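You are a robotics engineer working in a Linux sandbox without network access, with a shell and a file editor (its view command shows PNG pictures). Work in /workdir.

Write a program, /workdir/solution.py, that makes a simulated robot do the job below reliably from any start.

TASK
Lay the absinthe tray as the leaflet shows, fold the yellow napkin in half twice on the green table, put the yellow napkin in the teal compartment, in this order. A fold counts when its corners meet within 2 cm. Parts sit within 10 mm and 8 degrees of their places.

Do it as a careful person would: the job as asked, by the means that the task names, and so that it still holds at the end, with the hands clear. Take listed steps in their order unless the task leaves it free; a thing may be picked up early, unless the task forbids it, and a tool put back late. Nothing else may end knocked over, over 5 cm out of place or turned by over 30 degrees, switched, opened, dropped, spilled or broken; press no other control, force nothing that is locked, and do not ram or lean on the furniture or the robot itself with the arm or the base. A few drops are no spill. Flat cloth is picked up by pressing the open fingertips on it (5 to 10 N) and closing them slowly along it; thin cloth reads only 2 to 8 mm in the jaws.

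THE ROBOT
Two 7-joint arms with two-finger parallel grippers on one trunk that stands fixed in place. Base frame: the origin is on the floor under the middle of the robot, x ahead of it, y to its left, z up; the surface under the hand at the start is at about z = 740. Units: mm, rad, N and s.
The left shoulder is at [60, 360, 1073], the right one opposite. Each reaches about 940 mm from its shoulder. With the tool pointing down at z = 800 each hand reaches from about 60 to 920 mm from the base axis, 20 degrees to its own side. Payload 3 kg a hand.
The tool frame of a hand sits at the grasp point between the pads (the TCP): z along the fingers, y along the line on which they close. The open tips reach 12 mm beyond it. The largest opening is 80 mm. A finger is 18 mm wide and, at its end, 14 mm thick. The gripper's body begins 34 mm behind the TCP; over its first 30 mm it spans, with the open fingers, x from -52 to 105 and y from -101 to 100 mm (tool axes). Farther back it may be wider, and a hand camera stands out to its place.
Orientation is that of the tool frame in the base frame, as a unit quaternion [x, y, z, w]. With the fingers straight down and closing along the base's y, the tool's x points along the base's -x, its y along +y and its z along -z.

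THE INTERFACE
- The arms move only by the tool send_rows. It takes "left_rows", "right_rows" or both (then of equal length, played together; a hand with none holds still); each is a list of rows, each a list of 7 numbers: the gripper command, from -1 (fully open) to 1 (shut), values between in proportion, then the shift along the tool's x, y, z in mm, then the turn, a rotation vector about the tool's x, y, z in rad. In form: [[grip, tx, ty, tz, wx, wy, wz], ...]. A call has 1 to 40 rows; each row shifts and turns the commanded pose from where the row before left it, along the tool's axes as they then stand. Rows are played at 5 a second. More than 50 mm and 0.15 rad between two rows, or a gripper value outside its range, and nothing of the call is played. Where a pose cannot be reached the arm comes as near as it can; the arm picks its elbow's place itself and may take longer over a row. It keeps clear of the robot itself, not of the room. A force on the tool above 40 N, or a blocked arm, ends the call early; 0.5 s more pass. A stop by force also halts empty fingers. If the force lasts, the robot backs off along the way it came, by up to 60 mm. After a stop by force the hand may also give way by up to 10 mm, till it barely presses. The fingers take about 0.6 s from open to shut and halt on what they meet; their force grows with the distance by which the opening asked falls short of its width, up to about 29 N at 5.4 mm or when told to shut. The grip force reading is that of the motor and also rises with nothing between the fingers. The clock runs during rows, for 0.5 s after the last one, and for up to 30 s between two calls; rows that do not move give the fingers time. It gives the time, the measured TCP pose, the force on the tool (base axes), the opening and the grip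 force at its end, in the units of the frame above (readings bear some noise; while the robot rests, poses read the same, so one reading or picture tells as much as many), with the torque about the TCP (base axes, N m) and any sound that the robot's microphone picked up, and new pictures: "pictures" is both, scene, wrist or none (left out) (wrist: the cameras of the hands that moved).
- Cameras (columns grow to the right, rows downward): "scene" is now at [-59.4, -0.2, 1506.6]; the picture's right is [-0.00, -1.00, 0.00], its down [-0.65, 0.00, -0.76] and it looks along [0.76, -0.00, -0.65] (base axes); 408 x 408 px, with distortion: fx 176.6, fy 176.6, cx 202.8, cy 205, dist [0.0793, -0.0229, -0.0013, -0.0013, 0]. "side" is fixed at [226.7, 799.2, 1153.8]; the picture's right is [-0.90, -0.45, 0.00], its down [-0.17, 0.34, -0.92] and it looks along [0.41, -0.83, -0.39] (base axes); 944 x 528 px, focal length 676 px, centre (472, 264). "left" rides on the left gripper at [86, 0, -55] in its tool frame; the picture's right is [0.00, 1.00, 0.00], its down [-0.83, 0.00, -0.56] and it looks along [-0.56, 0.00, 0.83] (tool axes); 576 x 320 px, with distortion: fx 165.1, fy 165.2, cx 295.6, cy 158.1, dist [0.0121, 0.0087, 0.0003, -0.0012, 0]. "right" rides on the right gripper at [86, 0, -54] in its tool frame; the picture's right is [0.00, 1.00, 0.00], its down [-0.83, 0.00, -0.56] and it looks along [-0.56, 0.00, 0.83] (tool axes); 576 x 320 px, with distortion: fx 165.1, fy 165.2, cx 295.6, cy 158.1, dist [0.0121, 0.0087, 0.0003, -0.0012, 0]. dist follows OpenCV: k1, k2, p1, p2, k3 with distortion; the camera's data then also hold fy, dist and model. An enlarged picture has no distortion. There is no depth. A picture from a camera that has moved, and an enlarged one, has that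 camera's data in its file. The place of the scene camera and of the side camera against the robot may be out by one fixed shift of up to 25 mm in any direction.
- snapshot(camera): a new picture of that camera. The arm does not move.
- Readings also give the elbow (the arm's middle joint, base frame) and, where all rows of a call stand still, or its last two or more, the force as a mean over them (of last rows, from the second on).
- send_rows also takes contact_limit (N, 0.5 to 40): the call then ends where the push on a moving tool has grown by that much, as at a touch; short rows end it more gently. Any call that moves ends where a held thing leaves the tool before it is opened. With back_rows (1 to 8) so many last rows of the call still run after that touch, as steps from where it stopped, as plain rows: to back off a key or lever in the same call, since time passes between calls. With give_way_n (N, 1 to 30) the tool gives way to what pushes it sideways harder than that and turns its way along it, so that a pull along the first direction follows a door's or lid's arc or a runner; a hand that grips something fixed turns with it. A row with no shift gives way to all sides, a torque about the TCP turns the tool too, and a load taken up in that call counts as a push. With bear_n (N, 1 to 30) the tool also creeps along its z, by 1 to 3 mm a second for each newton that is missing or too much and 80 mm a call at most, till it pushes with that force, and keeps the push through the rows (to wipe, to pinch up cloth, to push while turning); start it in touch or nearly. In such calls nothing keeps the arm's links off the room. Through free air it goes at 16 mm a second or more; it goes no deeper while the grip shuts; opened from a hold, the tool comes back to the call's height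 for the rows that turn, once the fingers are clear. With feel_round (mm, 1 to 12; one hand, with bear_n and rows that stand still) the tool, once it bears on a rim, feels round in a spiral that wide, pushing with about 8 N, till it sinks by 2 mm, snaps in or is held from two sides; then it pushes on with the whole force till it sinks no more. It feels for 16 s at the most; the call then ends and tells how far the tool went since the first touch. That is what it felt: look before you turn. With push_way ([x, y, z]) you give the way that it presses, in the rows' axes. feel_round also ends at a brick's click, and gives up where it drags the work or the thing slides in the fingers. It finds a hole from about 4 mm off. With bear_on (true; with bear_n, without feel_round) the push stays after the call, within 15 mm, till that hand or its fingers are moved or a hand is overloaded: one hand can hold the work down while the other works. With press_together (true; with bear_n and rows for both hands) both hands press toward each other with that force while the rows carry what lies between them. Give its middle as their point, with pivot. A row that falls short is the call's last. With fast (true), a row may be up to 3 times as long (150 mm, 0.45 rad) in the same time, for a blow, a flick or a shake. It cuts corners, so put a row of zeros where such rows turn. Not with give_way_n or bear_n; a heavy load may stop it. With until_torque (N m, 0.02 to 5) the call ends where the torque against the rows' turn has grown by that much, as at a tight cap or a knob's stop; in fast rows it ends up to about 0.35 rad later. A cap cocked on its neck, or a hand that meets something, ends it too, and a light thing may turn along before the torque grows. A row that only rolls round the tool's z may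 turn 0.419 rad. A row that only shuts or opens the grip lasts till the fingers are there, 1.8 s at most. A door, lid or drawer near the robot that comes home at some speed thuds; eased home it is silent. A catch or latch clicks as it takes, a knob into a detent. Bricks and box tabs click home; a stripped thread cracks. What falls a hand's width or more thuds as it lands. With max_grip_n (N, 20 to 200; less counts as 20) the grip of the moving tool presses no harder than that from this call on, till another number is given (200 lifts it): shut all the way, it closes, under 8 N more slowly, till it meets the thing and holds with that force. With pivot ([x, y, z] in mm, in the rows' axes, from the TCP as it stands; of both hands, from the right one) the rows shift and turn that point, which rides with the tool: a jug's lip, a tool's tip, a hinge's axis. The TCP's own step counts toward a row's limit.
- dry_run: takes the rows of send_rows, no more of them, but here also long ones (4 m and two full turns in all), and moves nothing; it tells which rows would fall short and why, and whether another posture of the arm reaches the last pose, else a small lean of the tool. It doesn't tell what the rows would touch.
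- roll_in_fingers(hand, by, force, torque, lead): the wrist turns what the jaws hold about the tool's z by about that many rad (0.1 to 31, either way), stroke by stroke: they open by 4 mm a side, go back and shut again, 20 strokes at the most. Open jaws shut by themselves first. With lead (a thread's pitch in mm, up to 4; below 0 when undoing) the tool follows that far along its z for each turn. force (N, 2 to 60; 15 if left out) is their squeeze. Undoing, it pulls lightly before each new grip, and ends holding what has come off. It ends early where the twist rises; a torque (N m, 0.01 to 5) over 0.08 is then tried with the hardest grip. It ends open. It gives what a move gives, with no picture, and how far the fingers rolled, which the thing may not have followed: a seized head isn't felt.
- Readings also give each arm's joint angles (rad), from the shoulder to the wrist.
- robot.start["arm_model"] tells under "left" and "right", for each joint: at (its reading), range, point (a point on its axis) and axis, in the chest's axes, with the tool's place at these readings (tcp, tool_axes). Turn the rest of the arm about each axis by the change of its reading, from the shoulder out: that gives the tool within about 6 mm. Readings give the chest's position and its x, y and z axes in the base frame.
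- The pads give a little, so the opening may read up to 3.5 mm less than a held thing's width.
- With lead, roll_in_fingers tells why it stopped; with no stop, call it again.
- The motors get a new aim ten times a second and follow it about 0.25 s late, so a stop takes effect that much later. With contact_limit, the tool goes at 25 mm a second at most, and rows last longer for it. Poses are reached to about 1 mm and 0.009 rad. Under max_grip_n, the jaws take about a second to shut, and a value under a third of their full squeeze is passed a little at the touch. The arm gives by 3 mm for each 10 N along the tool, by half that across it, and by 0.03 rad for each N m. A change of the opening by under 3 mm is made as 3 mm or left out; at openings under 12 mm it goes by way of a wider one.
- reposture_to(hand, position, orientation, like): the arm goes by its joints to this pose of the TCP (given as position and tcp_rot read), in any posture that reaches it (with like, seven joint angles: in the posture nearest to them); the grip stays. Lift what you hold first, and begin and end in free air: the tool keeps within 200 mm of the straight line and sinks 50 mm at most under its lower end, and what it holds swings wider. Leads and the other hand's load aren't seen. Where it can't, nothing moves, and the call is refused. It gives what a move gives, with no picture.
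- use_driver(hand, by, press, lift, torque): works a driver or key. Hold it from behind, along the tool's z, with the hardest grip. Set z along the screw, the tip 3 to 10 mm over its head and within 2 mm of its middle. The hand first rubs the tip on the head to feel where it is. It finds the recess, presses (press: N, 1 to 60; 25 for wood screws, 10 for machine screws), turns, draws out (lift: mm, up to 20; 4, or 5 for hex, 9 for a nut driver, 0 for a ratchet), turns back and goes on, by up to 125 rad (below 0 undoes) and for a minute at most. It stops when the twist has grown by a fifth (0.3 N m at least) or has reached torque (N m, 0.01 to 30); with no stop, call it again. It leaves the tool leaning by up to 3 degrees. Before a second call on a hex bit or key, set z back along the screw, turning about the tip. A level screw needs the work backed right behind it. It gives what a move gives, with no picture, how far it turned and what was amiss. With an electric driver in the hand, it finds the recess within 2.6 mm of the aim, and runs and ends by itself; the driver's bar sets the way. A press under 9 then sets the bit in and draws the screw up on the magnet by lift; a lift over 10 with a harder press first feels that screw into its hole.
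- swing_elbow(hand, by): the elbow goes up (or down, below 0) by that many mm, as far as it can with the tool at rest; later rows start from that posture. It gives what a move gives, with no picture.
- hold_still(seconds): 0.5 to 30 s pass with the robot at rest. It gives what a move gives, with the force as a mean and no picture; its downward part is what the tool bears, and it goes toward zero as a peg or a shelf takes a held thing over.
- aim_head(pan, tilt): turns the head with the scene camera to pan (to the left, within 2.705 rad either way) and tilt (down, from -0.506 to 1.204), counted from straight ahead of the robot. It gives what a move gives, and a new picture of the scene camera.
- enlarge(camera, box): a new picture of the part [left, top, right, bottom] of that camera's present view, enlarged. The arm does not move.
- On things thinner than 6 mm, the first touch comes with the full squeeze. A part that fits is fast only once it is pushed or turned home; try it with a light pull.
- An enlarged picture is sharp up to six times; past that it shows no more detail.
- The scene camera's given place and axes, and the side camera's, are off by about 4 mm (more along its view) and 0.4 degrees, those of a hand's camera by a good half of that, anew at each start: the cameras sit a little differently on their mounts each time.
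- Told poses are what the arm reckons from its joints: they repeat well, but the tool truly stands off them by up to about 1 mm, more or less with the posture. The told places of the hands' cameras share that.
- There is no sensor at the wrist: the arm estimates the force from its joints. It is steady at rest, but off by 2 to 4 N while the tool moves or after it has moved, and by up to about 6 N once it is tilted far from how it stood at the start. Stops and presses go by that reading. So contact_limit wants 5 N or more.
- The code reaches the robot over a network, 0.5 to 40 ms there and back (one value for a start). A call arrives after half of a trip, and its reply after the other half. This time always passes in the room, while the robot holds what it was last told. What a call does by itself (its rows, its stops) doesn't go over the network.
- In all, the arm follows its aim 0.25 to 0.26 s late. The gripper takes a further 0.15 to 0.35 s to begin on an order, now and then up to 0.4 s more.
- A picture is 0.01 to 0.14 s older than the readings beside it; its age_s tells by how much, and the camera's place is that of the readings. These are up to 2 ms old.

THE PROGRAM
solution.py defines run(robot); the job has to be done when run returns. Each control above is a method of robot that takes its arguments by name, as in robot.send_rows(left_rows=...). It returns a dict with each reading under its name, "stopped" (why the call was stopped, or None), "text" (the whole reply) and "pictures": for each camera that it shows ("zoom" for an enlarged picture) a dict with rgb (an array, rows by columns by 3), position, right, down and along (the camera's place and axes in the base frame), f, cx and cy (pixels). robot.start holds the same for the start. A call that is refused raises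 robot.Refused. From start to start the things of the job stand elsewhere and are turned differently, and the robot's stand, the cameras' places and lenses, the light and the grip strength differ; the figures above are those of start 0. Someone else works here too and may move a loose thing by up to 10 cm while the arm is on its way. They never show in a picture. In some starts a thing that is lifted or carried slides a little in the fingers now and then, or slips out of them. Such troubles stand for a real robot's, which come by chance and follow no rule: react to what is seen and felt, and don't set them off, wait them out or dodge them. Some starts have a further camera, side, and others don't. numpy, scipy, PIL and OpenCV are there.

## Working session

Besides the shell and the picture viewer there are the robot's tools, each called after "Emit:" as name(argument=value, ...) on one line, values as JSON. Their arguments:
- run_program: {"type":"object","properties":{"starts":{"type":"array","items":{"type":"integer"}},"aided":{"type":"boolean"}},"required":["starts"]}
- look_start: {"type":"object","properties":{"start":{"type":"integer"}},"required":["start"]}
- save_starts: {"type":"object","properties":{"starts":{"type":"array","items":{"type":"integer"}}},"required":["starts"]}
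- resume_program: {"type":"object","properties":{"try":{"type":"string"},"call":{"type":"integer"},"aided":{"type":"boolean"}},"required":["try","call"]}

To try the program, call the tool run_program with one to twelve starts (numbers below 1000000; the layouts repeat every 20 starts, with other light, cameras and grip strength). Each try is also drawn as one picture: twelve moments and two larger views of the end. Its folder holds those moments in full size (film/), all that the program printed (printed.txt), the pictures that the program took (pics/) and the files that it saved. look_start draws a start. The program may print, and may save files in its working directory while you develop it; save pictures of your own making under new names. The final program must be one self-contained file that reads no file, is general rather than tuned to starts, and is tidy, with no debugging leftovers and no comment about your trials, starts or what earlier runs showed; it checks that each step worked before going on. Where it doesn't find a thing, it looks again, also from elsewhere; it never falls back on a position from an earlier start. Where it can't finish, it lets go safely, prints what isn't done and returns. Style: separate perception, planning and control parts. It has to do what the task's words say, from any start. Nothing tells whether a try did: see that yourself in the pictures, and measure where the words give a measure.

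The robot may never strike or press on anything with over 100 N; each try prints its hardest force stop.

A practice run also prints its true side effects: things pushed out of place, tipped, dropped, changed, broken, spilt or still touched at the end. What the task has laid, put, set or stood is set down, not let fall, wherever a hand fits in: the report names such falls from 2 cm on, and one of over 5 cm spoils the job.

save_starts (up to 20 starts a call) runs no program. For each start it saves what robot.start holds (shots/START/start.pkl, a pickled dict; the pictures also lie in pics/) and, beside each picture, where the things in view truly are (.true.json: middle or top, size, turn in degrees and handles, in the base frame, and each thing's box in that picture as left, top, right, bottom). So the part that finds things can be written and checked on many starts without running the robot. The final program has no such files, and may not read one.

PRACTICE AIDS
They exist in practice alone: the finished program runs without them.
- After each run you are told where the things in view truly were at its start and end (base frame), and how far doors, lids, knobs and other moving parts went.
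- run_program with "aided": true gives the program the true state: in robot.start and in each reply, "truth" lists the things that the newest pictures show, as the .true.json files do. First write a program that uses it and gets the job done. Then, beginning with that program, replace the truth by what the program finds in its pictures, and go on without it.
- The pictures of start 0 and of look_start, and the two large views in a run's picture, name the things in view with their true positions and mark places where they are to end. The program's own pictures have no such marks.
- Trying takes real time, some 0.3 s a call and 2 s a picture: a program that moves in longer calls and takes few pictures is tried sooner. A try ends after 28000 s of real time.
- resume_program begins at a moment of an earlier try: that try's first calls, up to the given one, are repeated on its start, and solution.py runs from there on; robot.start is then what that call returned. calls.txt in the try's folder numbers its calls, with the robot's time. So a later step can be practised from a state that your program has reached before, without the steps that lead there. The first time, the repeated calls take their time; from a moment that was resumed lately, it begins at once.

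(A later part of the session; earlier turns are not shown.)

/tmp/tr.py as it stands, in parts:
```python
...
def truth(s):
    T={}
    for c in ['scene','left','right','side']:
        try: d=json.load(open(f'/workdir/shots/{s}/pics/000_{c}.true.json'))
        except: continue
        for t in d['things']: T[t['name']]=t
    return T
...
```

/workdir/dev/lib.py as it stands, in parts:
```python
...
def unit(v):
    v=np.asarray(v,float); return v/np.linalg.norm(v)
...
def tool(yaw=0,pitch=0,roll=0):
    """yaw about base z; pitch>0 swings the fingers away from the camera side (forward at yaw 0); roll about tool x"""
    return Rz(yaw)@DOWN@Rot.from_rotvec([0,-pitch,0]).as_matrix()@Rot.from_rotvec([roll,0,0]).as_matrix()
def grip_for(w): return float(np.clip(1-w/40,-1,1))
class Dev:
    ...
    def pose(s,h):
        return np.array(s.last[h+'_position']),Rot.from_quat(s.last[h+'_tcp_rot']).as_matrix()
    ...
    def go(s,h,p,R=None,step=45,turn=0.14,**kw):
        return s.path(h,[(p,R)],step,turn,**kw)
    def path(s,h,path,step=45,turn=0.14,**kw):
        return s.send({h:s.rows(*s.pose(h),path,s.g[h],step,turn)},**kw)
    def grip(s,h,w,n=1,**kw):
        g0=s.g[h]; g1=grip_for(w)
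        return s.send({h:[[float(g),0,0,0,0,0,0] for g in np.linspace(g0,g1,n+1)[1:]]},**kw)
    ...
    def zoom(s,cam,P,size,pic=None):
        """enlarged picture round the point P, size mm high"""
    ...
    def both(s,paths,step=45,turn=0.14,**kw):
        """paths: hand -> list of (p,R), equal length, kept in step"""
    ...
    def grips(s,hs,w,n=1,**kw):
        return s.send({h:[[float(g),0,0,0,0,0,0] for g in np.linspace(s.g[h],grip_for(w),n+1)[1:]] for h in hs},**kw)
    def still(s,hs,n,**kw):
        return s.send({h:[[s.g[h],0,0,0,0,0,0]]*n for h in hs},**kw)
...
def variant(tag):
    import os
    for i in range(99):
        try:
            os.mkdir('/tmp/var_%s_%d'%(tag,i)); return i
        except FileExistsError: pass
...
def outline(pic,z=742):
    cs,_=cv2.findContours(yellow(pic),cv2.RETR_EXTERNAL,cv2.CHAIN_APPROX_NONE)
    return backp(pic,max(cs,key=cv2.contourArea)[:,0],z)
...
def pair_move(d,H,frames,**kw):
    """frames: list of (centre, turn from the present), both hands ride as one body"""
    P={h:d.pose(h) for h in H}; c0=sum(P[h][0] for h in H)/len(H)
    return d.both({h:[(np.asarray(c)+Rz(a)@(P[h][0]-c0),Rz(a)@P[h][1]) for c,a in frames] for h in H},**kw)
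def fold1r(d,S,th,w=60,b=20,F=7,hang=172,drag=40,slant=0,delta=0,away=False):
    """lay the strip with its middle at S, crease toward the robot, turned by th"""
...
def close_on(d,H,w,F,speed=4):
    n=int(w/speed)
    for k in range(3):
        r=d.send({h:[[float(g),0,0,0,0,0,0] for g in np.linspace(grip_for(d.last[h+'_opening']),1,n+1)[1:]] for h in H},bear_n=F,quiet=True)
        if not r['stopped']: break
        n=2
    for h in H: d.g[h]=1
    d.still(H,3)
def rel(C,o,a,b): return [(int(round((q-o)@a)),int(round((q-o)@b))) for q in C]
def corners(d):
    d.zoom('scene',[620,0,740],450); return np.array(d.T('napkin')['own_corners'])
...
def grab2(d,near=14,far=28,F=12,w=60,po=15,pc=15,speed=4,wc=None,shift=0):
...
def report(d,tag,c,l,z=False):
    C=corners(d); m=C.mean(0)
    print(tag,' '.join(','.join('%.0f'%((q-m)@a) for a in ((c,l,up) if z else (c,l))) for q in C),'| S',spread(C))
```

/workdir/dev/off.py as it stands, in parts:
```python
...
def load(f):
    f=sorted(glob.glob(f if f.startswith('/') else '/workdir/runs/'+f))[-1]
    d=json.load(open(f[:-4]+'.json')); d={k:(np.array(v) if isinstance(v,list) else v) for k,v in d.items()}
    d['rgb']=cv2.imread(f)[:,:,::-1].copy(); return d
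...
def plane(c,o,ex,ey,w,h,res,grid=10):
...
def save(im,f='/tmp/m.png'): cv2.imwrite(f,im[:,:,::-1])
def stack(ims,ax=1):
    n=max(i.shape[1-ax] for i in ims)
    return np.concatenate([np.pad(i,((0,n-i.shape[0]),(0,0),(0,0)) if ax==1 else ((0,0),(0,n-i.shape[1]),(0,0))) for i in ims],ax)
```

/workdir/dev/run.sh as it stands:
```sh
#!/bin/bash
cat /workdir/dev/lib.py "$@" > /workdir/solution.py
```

View /tmp/m.png

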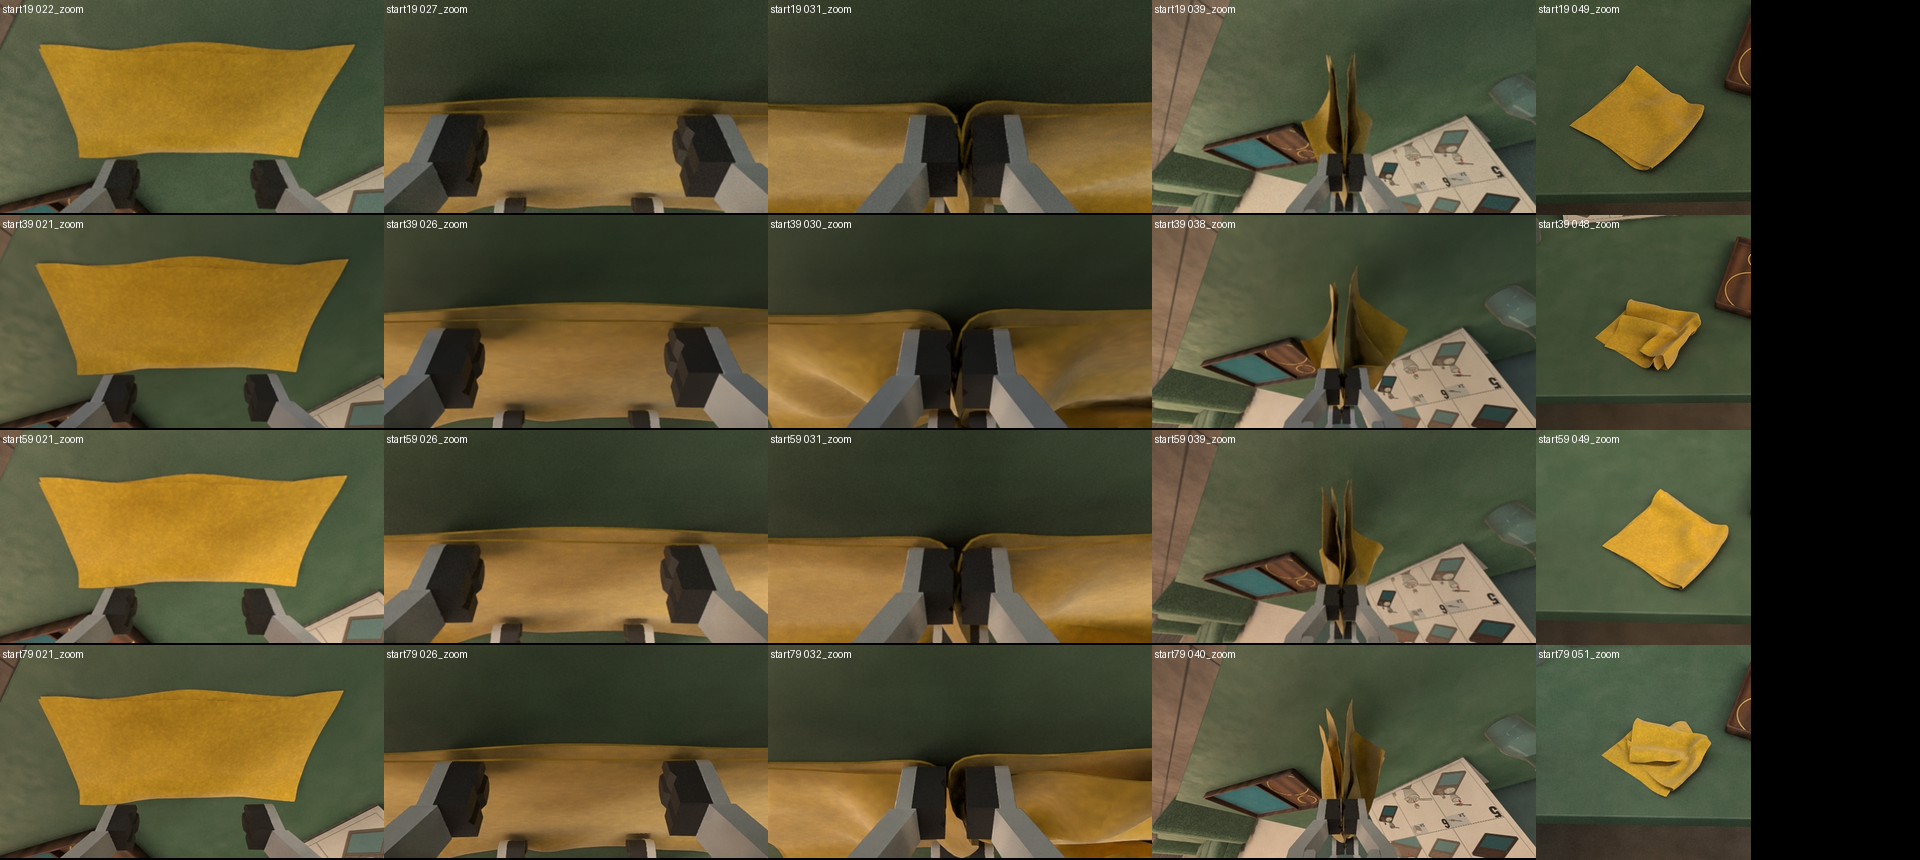

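```bash
cd /workdir; cat /tmp/tr.py; cat > /tmp/a.py <<'E'
import sys; sys.path+=['/tmp','/workdir/dev']
from tr import *; from off import *
import numpy as np
ims=[]
for s in range(20):
    T=truth(s); t=[v for k,v in T.items() if 'napkin' in k][0]
    C=np.array(t['own_corners']); n=np.linalg.norm
    print(s,[round(n(C[i]-C[(i+1)%4])) for i in range(4)],round(n(C[0]-C[2])),round(n(C[1]-C[3])),C[0],C[1], {k:v for k,v in t.items() if k in('size','yaw')})
E
python /tmp/a.py
```

```text
import json,glob,pickle
def truth(s):
    T={}
    for c in ['scene','left','right','side']:
        try: d=json.load(open(f'/workdir/shots/{s}/pics/000_{c}.true.json'))
        except: continue
        for t in d['things']: T[t['name']]=t
    return T
if __name__=='__main__':
  for s in range(20):
    T=truth(s)
    d=pickle.load(open(f'/workdir/shots/{s}/start.pkl','rb'))
    print('==',s,list(d['pictures']),d['left_position'],d['right_position'],d['chest position'],d['head pan, tilt'])
    for n,t in T.items():
        print('   ',n,t.get('centre',t.get('top')),t.get('size'),t.get('yaw'),t.get('foot_top_z',''),t.get('corners',''))
0 [302, 304, 303, 303] 433 424 [403. 154. 741.] [ 416. -148.  741.] {}
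1 [302, 304, 303, 303] 433 424 [353. 154. 741.] [ 366. -148.  741.] {}
2 [302, 304, 303, 303] 433 424 [453. 204. 741.] [466. -98. 741.] {}
3 [302, 304, 303, 303] 433 424 [403. 154. 741.] [ 416. -148.  741.] {}
4 [302, 304, 302, 303] 432 424 [453. 154. 741.] [ 466. -148.  741.] {}
5 [303, 304, 303, 303] 433 425 [483. 149. 741.] [ 504. -153.  741.] {}
6 [302, 304, 302, 304] 433 425 [523. 244. 741.] [539. -58. 741.] {}
7 [302, 304, 303, 303] 433 424 [403. 254. 741.] [416. -48. 741.] {}
8 [301, 303, 302, 300] 431 422 [490. 137. 741.] [ 499. -164.  741.] {}
9 [302, 304, 303, 303] 433 424 [403. 104. 741.] [ 416. -198.  741.] {}
10 [303, 303, 303, 304] 433 425 [315.  47. 741.] [ 324. -256.  741.] {}
11 [302, 304, 303, 303] 433 424 [503. 104. 741.] [ 516. -198.  741.] {}
12 [302, 304, 303, 303] 433 424 [303. 104. 741.] [ 316. -198.  741.] {}
13 [303, 303, 303, 303] 433 424 [371. 137. 741.] [ 403. -164.  741.] {}
14 [302, 304, 303, 303] 433 425 [454.  86. 741.] [ 442. -216.  741.] {}
15 [302, 304, 303, 303] 433 424 [503. 104. 741.] [ 516. -198.  741.] {}
16 [302, 304, 303, 303] 433 424 [303. 154. 741.] [ 316. -148.  741.] {}
17 [302, 304, 303, 303] 433 424 [453. 254. 741.] [466. -48. 741.] {}
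18 [302, 304, 303, 303] 433 424 [353. 154. 741.] [ 366. -148.  741.] {}
19 [302, 304, 303, 303] 433 424 [453. 154. 741.] [ 466. -148.  741.] {}
```

```bash
cd /workdir; cat > /tmp/a.py <<'E'
import sys; sys.path+=['/tmp','/workdir/dev']
from off import *
from lib import yellow,outline,unit,up
import numpy as np
ims=[]
for r in ['020_start19','020_start59']:
    f=sorted(glob.glob(f'/workdir/runs/{r}/pics/*zoom.png'))[0]
    c=load(f); ims.append(plane(c,[612,7,741],[0,-1,0],[-1,0,0],360,360,0.5,grid=20))
    O=outline(c,741)
    # corners
    M=O.mean(0); C=[O[np.argmax((O-M)@d)] for d in([-1,1,0],[-1,-1,0],[1,-1,0],[1,1,0])]
    for i in range(4):
        a,b=C[i],C[(i+1)%4]; e=unit(b-a); n=np.cross(e,up); L=np.linalg.norm(b-a); s=(O-a)@e; t=(O-a)@n
        print(i,[round(float(np.median(t[(abs(s-k*L/8)<6)&(abs(t)<20)])),1) for k in range(1,8)])
save(stack(ims))
E
python /tmp/a.py
```

```text
0 [-4.8, -9.6, -9.6, -7.5, -7.4, -6.3, -2.2]
1 [-0.3, -0.1, 3.9, 6.9, 6.0, 2.6, 1.0]
2 [-0.6, 0.3, 4.1, 9.2, 7.1, 3.8, 3.3]
3 [-3.2, -5.9, -4.0, -0.8, 0.4, 0.6, 1.6]
0 [-4.3, -9.6, -9.7, -8.0, -8.2, -7.5, -2.7]
1 [1.8, 1.7, 5.0, 7.8, 6.7, 3.0, 0.9]
2 [0.7, 1.5, 5.1, 8.8, 7.4, 3.0, 3.5]
3 [-3.5, -7.0, -6.0, -3.8, -3.6, -4.1, -2.1]
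```

View /tmp/m.png

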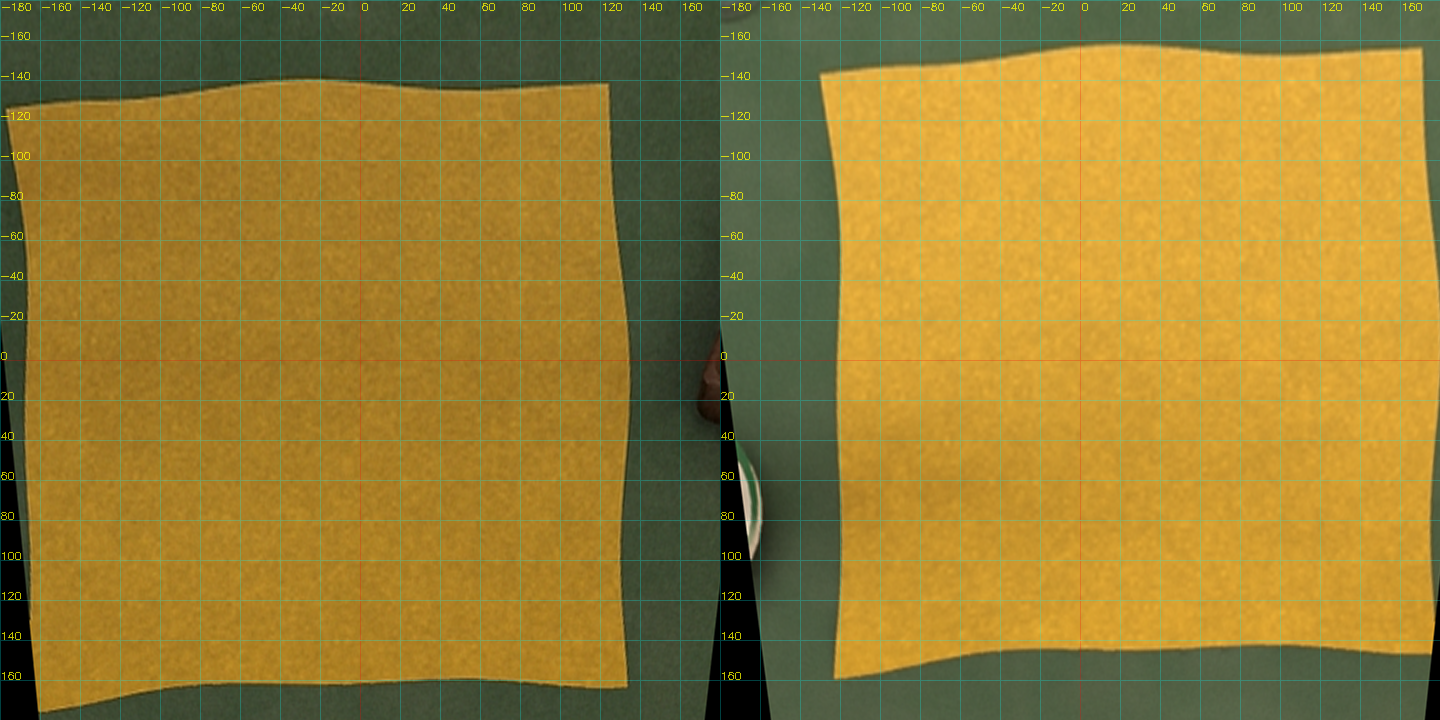

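```bash
cd /workdir; cat >> dev/lib.py <<'E'
def home(d): d.both({'left':[([500,330,1000],tool(0))],'right':[([500,-330,1000],tool(0))]})
def lay2(d,ho,hc,c,l,sgn=-1,a=110,b=110,taut=3,endz=8,verbose=True):
    H=('left','right'); m=sum(d.pose(h)[0] for h in H)/2; u=-c*sgn
    pair_move(d,H,[(m+up*25,0)],step=12,quiet=True)
    pair_move(d,H,[(m+up*175-u*a/2,0),(m+up*175-u*a,0)],step=15)
    d.both({ho:[(d.pose(ho)[0]-l*taut,None)],hc:[(d.pose(hc)[0]+l*taut,None)]},step=2);d.still(H,3)
    if verbose: report(d,'taut %.1f %.1f'%(d.last[ho+'_opening'],d.last[hc+'_opening']),c,l,True)
    pair_move(d,H,[(m+up*145-u*a,0),(m+up*100+u*(b-115),0),(m+up*endz+u*b,0)],step=15,quiet=True)
    P={h:d.pose(h)[0] for h in H}
    d.grips(H,30,2)
    pair_move(d,H,[(m+up*60+u*b,0)],quiet=True)
    home(d); report(d,'free',c,l); d.zoom('scene',m+u*(b-75)-up*12,230)
    return P,u
E
cat > dev/e16.py <<'E'
def run(robot):
    d=Dev(robot); d.zoom('scene',[650,0,740],380); H=('left','right')
    P=[dict(shift=0),dict(shift=6),dict(shift=-6),dict(shift=0,F=6)]
    v=variant('e16'); p=dict(F=8,near=11,far=34); p.update(P[v]); print(P[v])
    front=d.T('table')['top'][0]-350
    fold1r(d,[front+165,0],math.radians(-45),away=True); home(d)
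    ho,hc,c,l=grab2(d,**p)
    P,u=lay2(d,ho,hc,c,l,a=120,b=90)
    h='right'; g=(P[ho]+P[hc])/2+l*8; g[2]=757; R=tool(math.atan2(-l[1],-l[0]))
    d.g[h]=grip_for(50); d.path(h,[(g+up*100,R)]); d.zoom(h,g-u*50,200)
    d.go(h,g-u*5,step=20); d.zoom(h,g,70); d.grip(h,0,6); d.still((h,),3); d.zoom(h,g,70); report(d,'regrip %.1f'%d.last[h+'_opening'],c,l)
    d.path(h,[(g+up*175-u*100,None)],step=15); d.still((h,),3); report(d,'hang %.1f'%d.last[h+'_opening'],c,l,True); d.zoom('scene',g+up*100-u*100,260)
    d.path(h,[(g+up*145-u*220,None),(g+up*100-u*115,None),(g+up*6,None)],step=15); d.grip(h,30,2); d.go(h,g+up*60); home(d)
    report(d,'again',c,l); d.zoom('scene',g-u*75,230)
E
rm -rf /tmp/var_e16*; dev/run.sh dev/e16.py
```

```text
(no output)
```

Emit:
run_program(starts=[19,39,59,79], aided=true)

```text
start 19: the program ran to its end; ended at 102 s after 54 calls; force stops 0; side effects: none; picture: runs/021_start19/film.png
truly, at the start (base frame, mm): walnut serving tray middle [637.0, -381.0, 751.0], turned -22.0 degrees; corked water carafe middle [810.0, 212.0, 794.0], turned 175.0 degrees; green-rimmed saucer middle [526.0, 243.0, 749.0], turned -25.0 degrees; absinthe glass middle [634.0, 485.0, 803.0], turned 75.0 degrees; slotted spoon middle [543.0, 376.0, 760.0], turned 177.0 degrees; sugar cube middle [776.0, 412.0, 748.0], turned 60.0 degrees; yellow napkin middle [616.0, 4.0, 740.0], its own corners [[453.0, 154.0, 741.0], [466.0, -148.0, 741.0], [770.0, -141.0, 741.0], [756.0, 162.0, 741.0]], 100% lying open; green table top [770.0, 0.0, 740.0], turned -90.0 degrees; teal compartment top [612.0, -442.0, 746.0], turned -22.0 degrees; spoon rest middle [562.0, 375.0, 749.0], turned -93.0 degrees; leaflet middle [983.0, -56.0,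 873.0], turned -81.0 degrees
truly, at the end (base frame, mm): walnut serving tray middle [637.0, -381.0, 751.0], turned -22.0 degrees; corked water carafe middle [810.0, 212.0, 794.0], turned 175.0 degrees; green-rimmed saucer middle [526.0, 243.0, 749.0], turned -25.0 degrees; absinthe glass middle [634.0, 485.0, 803.0], turned 75.0 degrees; slotted spoon middle [543.0, 376.0, 760.0], turned 177.0 degrees; sugar cube middle [776.0, 412.0, 748.0], turned 60.0 degrees; yellow napkin middle [606.0, 44.0, 745.0], its own corners [[512.0, 73.0, 741.0], [513.0, 69.0, 743.0], [498.0, 54.0, 741.0], [513.0, 42.0, 741.0]], 28% lying open; green table top [770.0, 0.0, 740.0], turned -90.0 degrees; teal compartment top [612.0, -442.0, 746.0], turned -22.0 degrees; spoon rest middle [562.0, 375.0, 749.0], turned -93.0 degrees
{'shift': 6}
edges -8 147 shut 3.7 2.4 [(-21, 6), (20, 12), (23, 7), (-23, 3)]
taut 3.7 2.4 15,-5,-1 -15,1,2 -15,2,-1 14,3,0 | S 31.2
free 13,-5 -5,-5 -8,-3 1,13 | S 21.4
regrip 13.9 7,-4 6,-7 -11,-3 -3,14 | S 23.9
hang 2.7 9,-18,8 -23,21,13 -2,3,-12 16,-6,-8 | S 52.0
again 12,-7 10,-4 -12,-4 -10,15 | S 31.0

start 39: the program ran to its end; ended at 104 s after 53 calls; force stops 0; side effects: none; picture: runs/021_start39/film.png
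truly, at the start (base frame, mm): walnut serving tray middle [637.0, -380.0, 751.0], turned -22.0 degrees; corked water carafe middle [810.0, 212.0, 794.0], turned 175.0 degrees; green-rimmed saucer middle [526.0, 243.0, 749.0], turned -25.0 degrees; absinthe glass middle [634.0, 485.0, 803.0], turned 75.0 degrees; slotted spoon middle [543.0, 376.0, 760.0], turned 177.0 degrees; sugar cube middle [776.0, 413.0, 748.0], turned 60.0 degrees; yellow napkin middle [616.0, 4.0, 740.0], its own corners [[453.0, 154.0, 741.0], [466.0, -148.0, 741.0], [770.0, -140.0, 741.0], [756.0, 162.0, 741.0]], 100% lying open; green table top [770.0, 0.0, 740.0], turned -90.0 degrees; teal compartment top [612.0, -442.0, 746.0], turned -22.0 degrees; spoon rest middle [562.0, 375.0, 749.0], turned -93.0 degrees; leaflet middle [983.0, -55.0, 873.0], turned -81.0 degrees
truly, at the end (base frame, mm): walnut serving tray middle [637.0, -380.0, 751.0], turned -22.0 degrees; corked water carafe middle [810.0, 212.0, 794.0], turned 175.0 degrees; green-rimmed saucer middle [526.0, 243.0, 749.0], turned -25.0 degrees; absinthe glass middle [634.0, 485.0, 803.0], turned 75.0 degrees; slotted spoon middle [543.0, 376.0, 760.0], turned 177.0 degrees; sugar cube middle [776.0, 413.0, 748.0], turned 60.0 degrees; yellow napkin middle [586.0, 3.0, 755.0], its own corners [[494.0, 57.0, 741.0], [500.0, 50.0, 742.0], [548.0, -4.0, 741.0], [614.0, 0.0, 741.0]], 27% lying open; green table top [770.0, 0.0, 740.0], turned -90.0 degrees; teal compartment top [612.0, -442.0, 746.0], turned -22.0 degrees; spoon rest middle [562.0, 375.0, 749.0], turned -93.0 degrees
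{'shift': 0, 'F': 6}
edges -4 154 shut 2.5 2.0 [(-29, -12), (28, -5), (22, -11), (-29, -17)]
taut 2.5 2.0 24,-10,-1 -22,14,3 -26,2,-3 24,-6,2 | S 52.4
free 15,-14 -8,10 -9,-5 2,10 | S 33.1
regrip 2.0 14,-15 -6,10 -10,-5 2,10 | S 31.3
hang 2.0 8,-32,21 -16,-17,24 -8,13,-22 16,36,-22 | S 81.5
again -8,-54 -9,-45 -15,27 33,72 | S 132.8

start 59: the program ran to its end; ended at 102 s after 54 calls; force stops 0; side effects: none; picture: runs/021_start59/film.png
truly, at the start (base frame, mm): walnut serving tray middle [637.0, -381.0, 751.0], turned -22.0 degrees; corked water carafe middle [810.0, 212.0, 794.0], turned 175.0 degrees; green-rimmed saucer middle [526.0, 243.0, 749.0], turned -25.0 degrees; absinthe glass middle [634.0, 485.0, 803.0], turned 75.0 degrees; slotted spoon middle [543.0, 376.0, 760.0], turned 177.0 degrees; sugar cube middle [776.0, 412.0, 748.0], turned 60.0 degrees; yellow napkin middle [616.0, 4.0, 740.0], its own corners [[453.0, 154.0, 741.0], [466.0, -148.0, 741.0], [770.0, -141.0, 741.0], [756.0, 162.0, 741.0]], 100% lying open; green table top [770.0, 0.0, 740.0], turned -90.0 degrees; teal compartment top [612.0, -442.0, 746.0], turned -22.0 degrees; spoon rest middle [562.0, 375.0, 749.0], turned -93.0 degrees
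truly, at the end (base frame, mm): walnut serving tray middle [637.0, -381.0, 751.0], turned -22.0 degrees; corked water carafe middle [810.0, 212.0, 794.0], turned 175.0 degrees; green-rimmed saucer middle [526.0, 243.0, 749.0], turned -25.0 degrees; absinthe glass middle [634.0, 485.0, 803.0], turned 75.0 degrees; slotted spoon middle [543.0, 376.0, 760.0], turned 177.0 degrees; sugar cube middle [776.0, 412.0, 748.0], turned 60.0 degrees; yellow napkin middle [617.0, 37.0, 749.0], its own corners [[518.0, 36.0, 741.0], [518.0, 19.0, 742.0], [511.0, 9.0, 741.0], [538.0, 37.0, 742.0]], 26% lying open; green table top [770.0, 0.0, 740.0], turned -90.0 degrees; teal compartment top [612.0, -442.0, 746.0], turned -22.0 degrees; spoon rest middle [562.0, 375.0, 749.0], turned -93.0 degrees
{'shift': 0}
edges -3 151 shut 2.4 1.8 [(-22, -4), (29, -8), (24, -10), (-20, -4)]
taut 2.4 1.8 30,-5,-4 -23,-2,-2 -22,-9,-5 15,15,12 | S 52.5
free 14,-8 -26,9 -31,-0 42,-0 | S 73.6
regrip 2.9 8,-12 -15,12 -27,6 34,-6 | S 61.9
hang 2.9 21,-11,-2 -21,3,2 -21,3,-14 22,5,14 | S 50.8
again 6,-10 -7,2 -19,4 20,4 | S 38.9

start 79: the program ran to its end; ended at 110 s after 53 calls; force stops 0; side effects: none; picture: runs/021_start79/film.png
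truly, at the start (base frame, mm): walnut serving tray middle [637.0, -381.0, 751.0], turned -22.0 degrees; corked water carafe middle [810.0, 212.0, 794.0], turned 175.0 degrees; green-rimmed saucer middle [526.0, 243.0, 749.0], turned -25.0 degrees; absinthe glass middle [634.0, 485.0, 803.0], turned 75.0 degrees; slotted spoon middle [543.0, 376.0, 760.0], turned 177.0 degrees; sugar cube middle [776.0, 412.0, 748.0], turned 60.0 degrees; yellow napkin middle [616.0, 4.0, 740.0], its own corners [[453.0, 154.0, 741.0], [466.0, -148.0, 741.0], [770.0, -141.0, 741.0], [756.0, 162.0, 741.0]], 100% lying open; green table top [770.0, 0.0, 740.0], turned -90.0 degrees; teal compartment top [612.0, -442.0, 746.0], turned -22.0 degrees; spoon rest middle [562.0, 375.0, 749.0], turned -93.0 degrees
truly, at the end (base frame, mm): walnut serving tray middle [637.0, -381.0, 751.0], turned -22.0 degrees; corked water carafe middle [810.0, 212.0, 794.0], turned 175.0 degrees; green-rimmed saucer middle [526.0, 243.0, 749.0], turned -25.0 degrees; absinthe glass middle [634.0, 485.0, 803.0], turned 75.0 degrees; slotted spoon middle [543.0, 376.0, 760.0], turned 177.0 degrees; sugar cube middle [776.0, 412.0, 748.0], turned 60.0 degrees; yellow napkin middle [608.0, 20.0, 744.0], its own corners [[502.0, 32.0, 741.0], [512.0, 3.0, 744.0], [511.0, -1.0, 741.0], [509.0, 3.0, 741.0]], 29% lying open; green table top [770.0, 0.0, 740.0], turned -90.0 degrees; teal compartment top [612.0, -442.0, 746.0], turned -22.0 degrees; spoon rest middle [562.0, 375.0, 749.0], turned -93.0 degrees
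{'shift': -6}
edges -3 150 shut 3.8 6.0 [(-24, -5), (28, -2), (24, -4), (-18, -4)]
taut 3.6 1.9 12,-13,1 -16,7,6 -11,7,-2 15,0,-4 | S 34.7
free 13,-19 -3,6 -6,9 -3,4 | S 33.7
regrip 0.0 12,-20 -2,6 -6,9 -4,5 | S 34.2
hang 0.0 12,-20,-1 -2,7,2 -6,9,-1 -4,5,-1 | S 34.2
again 12,-20 -2,7 -6,9 -4,5 | S 34.2
```

```bash
cd /workdir; SL=-8,-7,-6,-5,-2,-1 dev/mont.py 021_ 6 320; ls runs/021_start19/pics/*zoom.png | wc -l;  SL=8,9,10,11,14,16 ASP=0.7 dev/mont.py 021_ 6 320
```

```text
(1920, 716)
17
(1920, 896)
```

View /tmp/m.png

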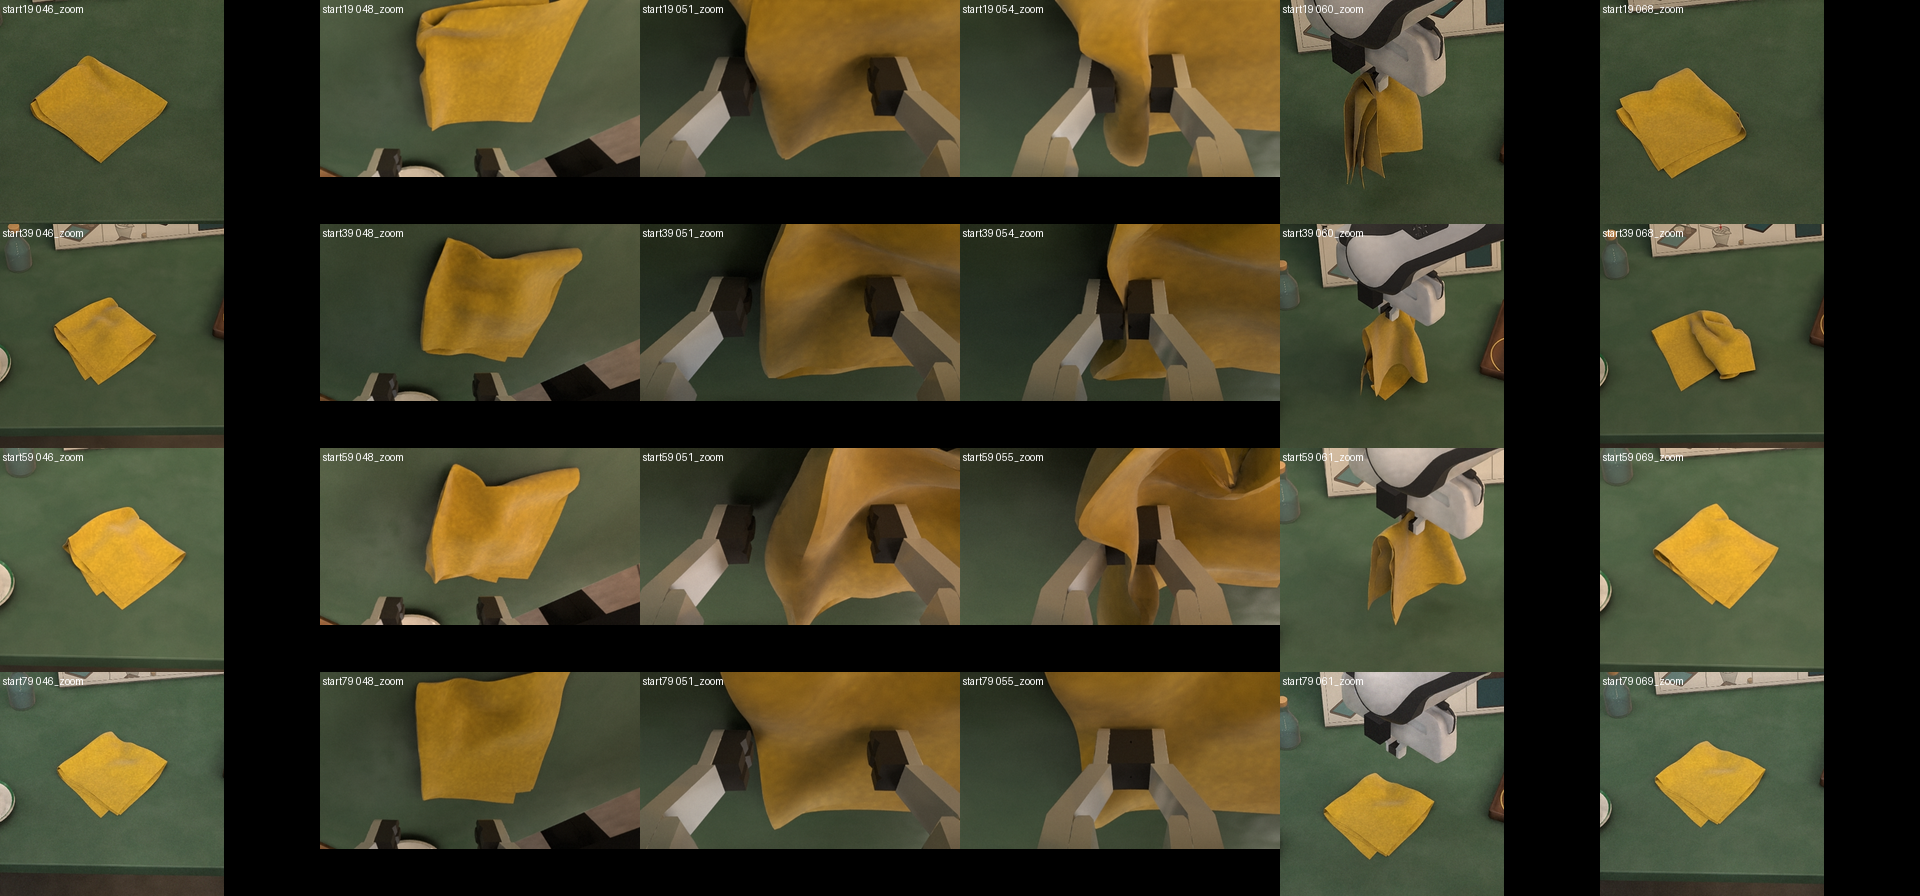

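```bash
cd /workdir; cat >> dev/lib.py <<'E'
def grab3(d,atO=5,atC=116,F=8,FC=None,w=60,wc=60,po=15,pc=15,speed=4,shift=5,oc=0,order=0):
    H=('left','right')
    C=corners(d); NL,NR,FR,FL=C
    c=unit(NL+FL-NR-FR); c[2]=0; l=np.cross(up,c); M=C.mean(0); M[2]=741
    l*=np.sign((np.array(d.T('napkin')['centre'])-M)@l)
    ho,hc=('right','left') if l[1]>0 else ('left','right')
    Ro=tool(math.atan2(l[1],l[0]),math.radians(po)); Rc=tool(math.atan2(-l[1],-l[0]),math.radians(pc))
    d.g[ho]=grip_for(w); d.g[hc]=grip_for(wc)
    co=M+l*atO+c*oc; cc=M+l*atC+c*(oc+shift)
    d.both({ho:[(co+up*150-l*100,Ro),(co+up*60,Ro)],hc:[(cc+up*150+l*100,Rc),(cc+up*60,Rc)]})
    d.both({ho:[(co+up*18,Ro)],hc:[(cc+up*18,Rc)]},step=25)
    if order==0:
        d.still(H,6,bear_n=F); d.zoom(ho,co,70); d.zoom(hc,cc,70); close_on(d,H,w,F,speed)
    else:
        for h in((ho,hc) if order==1 else (hc,ho)):
            f=F if h==ho else (FC or F)
            d.still((h,),6,bear_n=f); d.zoom(h,co if h==ho else cc,70); close_on(d,(h,),w if h==ho else wc,f,speed)
    d.zoom(ho,co,70); d.zoom(hc,cc,70)
    print('shut',d.last[ho+'_opening'],d.last[hc+'_opening'],' '.join('%d,%d'%rel([p],q,c,l)[0] for p,q in zip(corners(d),C)))
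    return ho,hc,c,l
def finish(d):
    d.both({'left':[([300,500,1100],tool(1.5))],'right':[([300,-500,1100],tool(-1.5))]},fast=True,step=120,turn=0.4); d.r.aim_head(pan=2.6,tilt=0)
E
cat > dev/e17.py <<'E'
def run(robot):
    d=Dev(robot); d.zoom('scene',[650,0,740],380); H=('left','right')
    P=[{},dict(oc=-4),dict(atC=128),dict(atC=106,po=19,pc=19),dict(wc=48),dict(wc=72),dict(order=1),dict(order=2),dict(atO=2),dict(atO=9),dict(F=10),dict(speed=2)]
    v=variant('e17'); print(P[v])
    front=d.T('table')['top'][0]-350
    fold1r(d,[front+165,0],math.radians(-45),away=True); home(d)
    ho,hc,c,l=grab3(d,**P[v])
    m=sum(d.pose(h)[0] for h in H)/2; u=c; a,b=130,90
    pair_move(d,H,[(m+up*25,0)],step=12,quiet=True)
    pair_move(d,H,[(m+up*175-u*a/2,0),(m+up*175-u*a,0)],step=15)
    d.both({ho:[(d.pose(ho)[0]-l*3,None)],hc:[(d.pose(hc)[0]+l*3,None)]},step=2);d.still(H,3)
    report(d,'taut %.1f %.1f'%(d.last[ho+'_opening'],d.last[hc+'_opening']),c,l,True)
    pair_move(d,H,[(m+up*150-u*a,0),(m+up*100+u*(b-125),0),(m+up*8+u*b,0)],step=15,quiet=True)
    d.grip(ho,30,2); d.path(ho,[(d.pose(ho)[0]+up*60,None),([450,330,950],tool(0))]); report(d,'laid',c,l)
    p=d.pose(hc)[0]; g=unit(u+l)
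    d.path(hc,[(p+g*30+up*15,None),(p+g*70+up*15,None),(p+g*80,None)],step=12); d.grip(hc,30,2); d.go(hc,p+g*80+up*60); home(d)
    report(d,'drag',c,l); d.zoom('scene',p-g*10-up*12,230); finish(d)
E
rm -rf /tmp/var_e17*; dev/run.sh dev/e17.py
```

```text
(no output)
```

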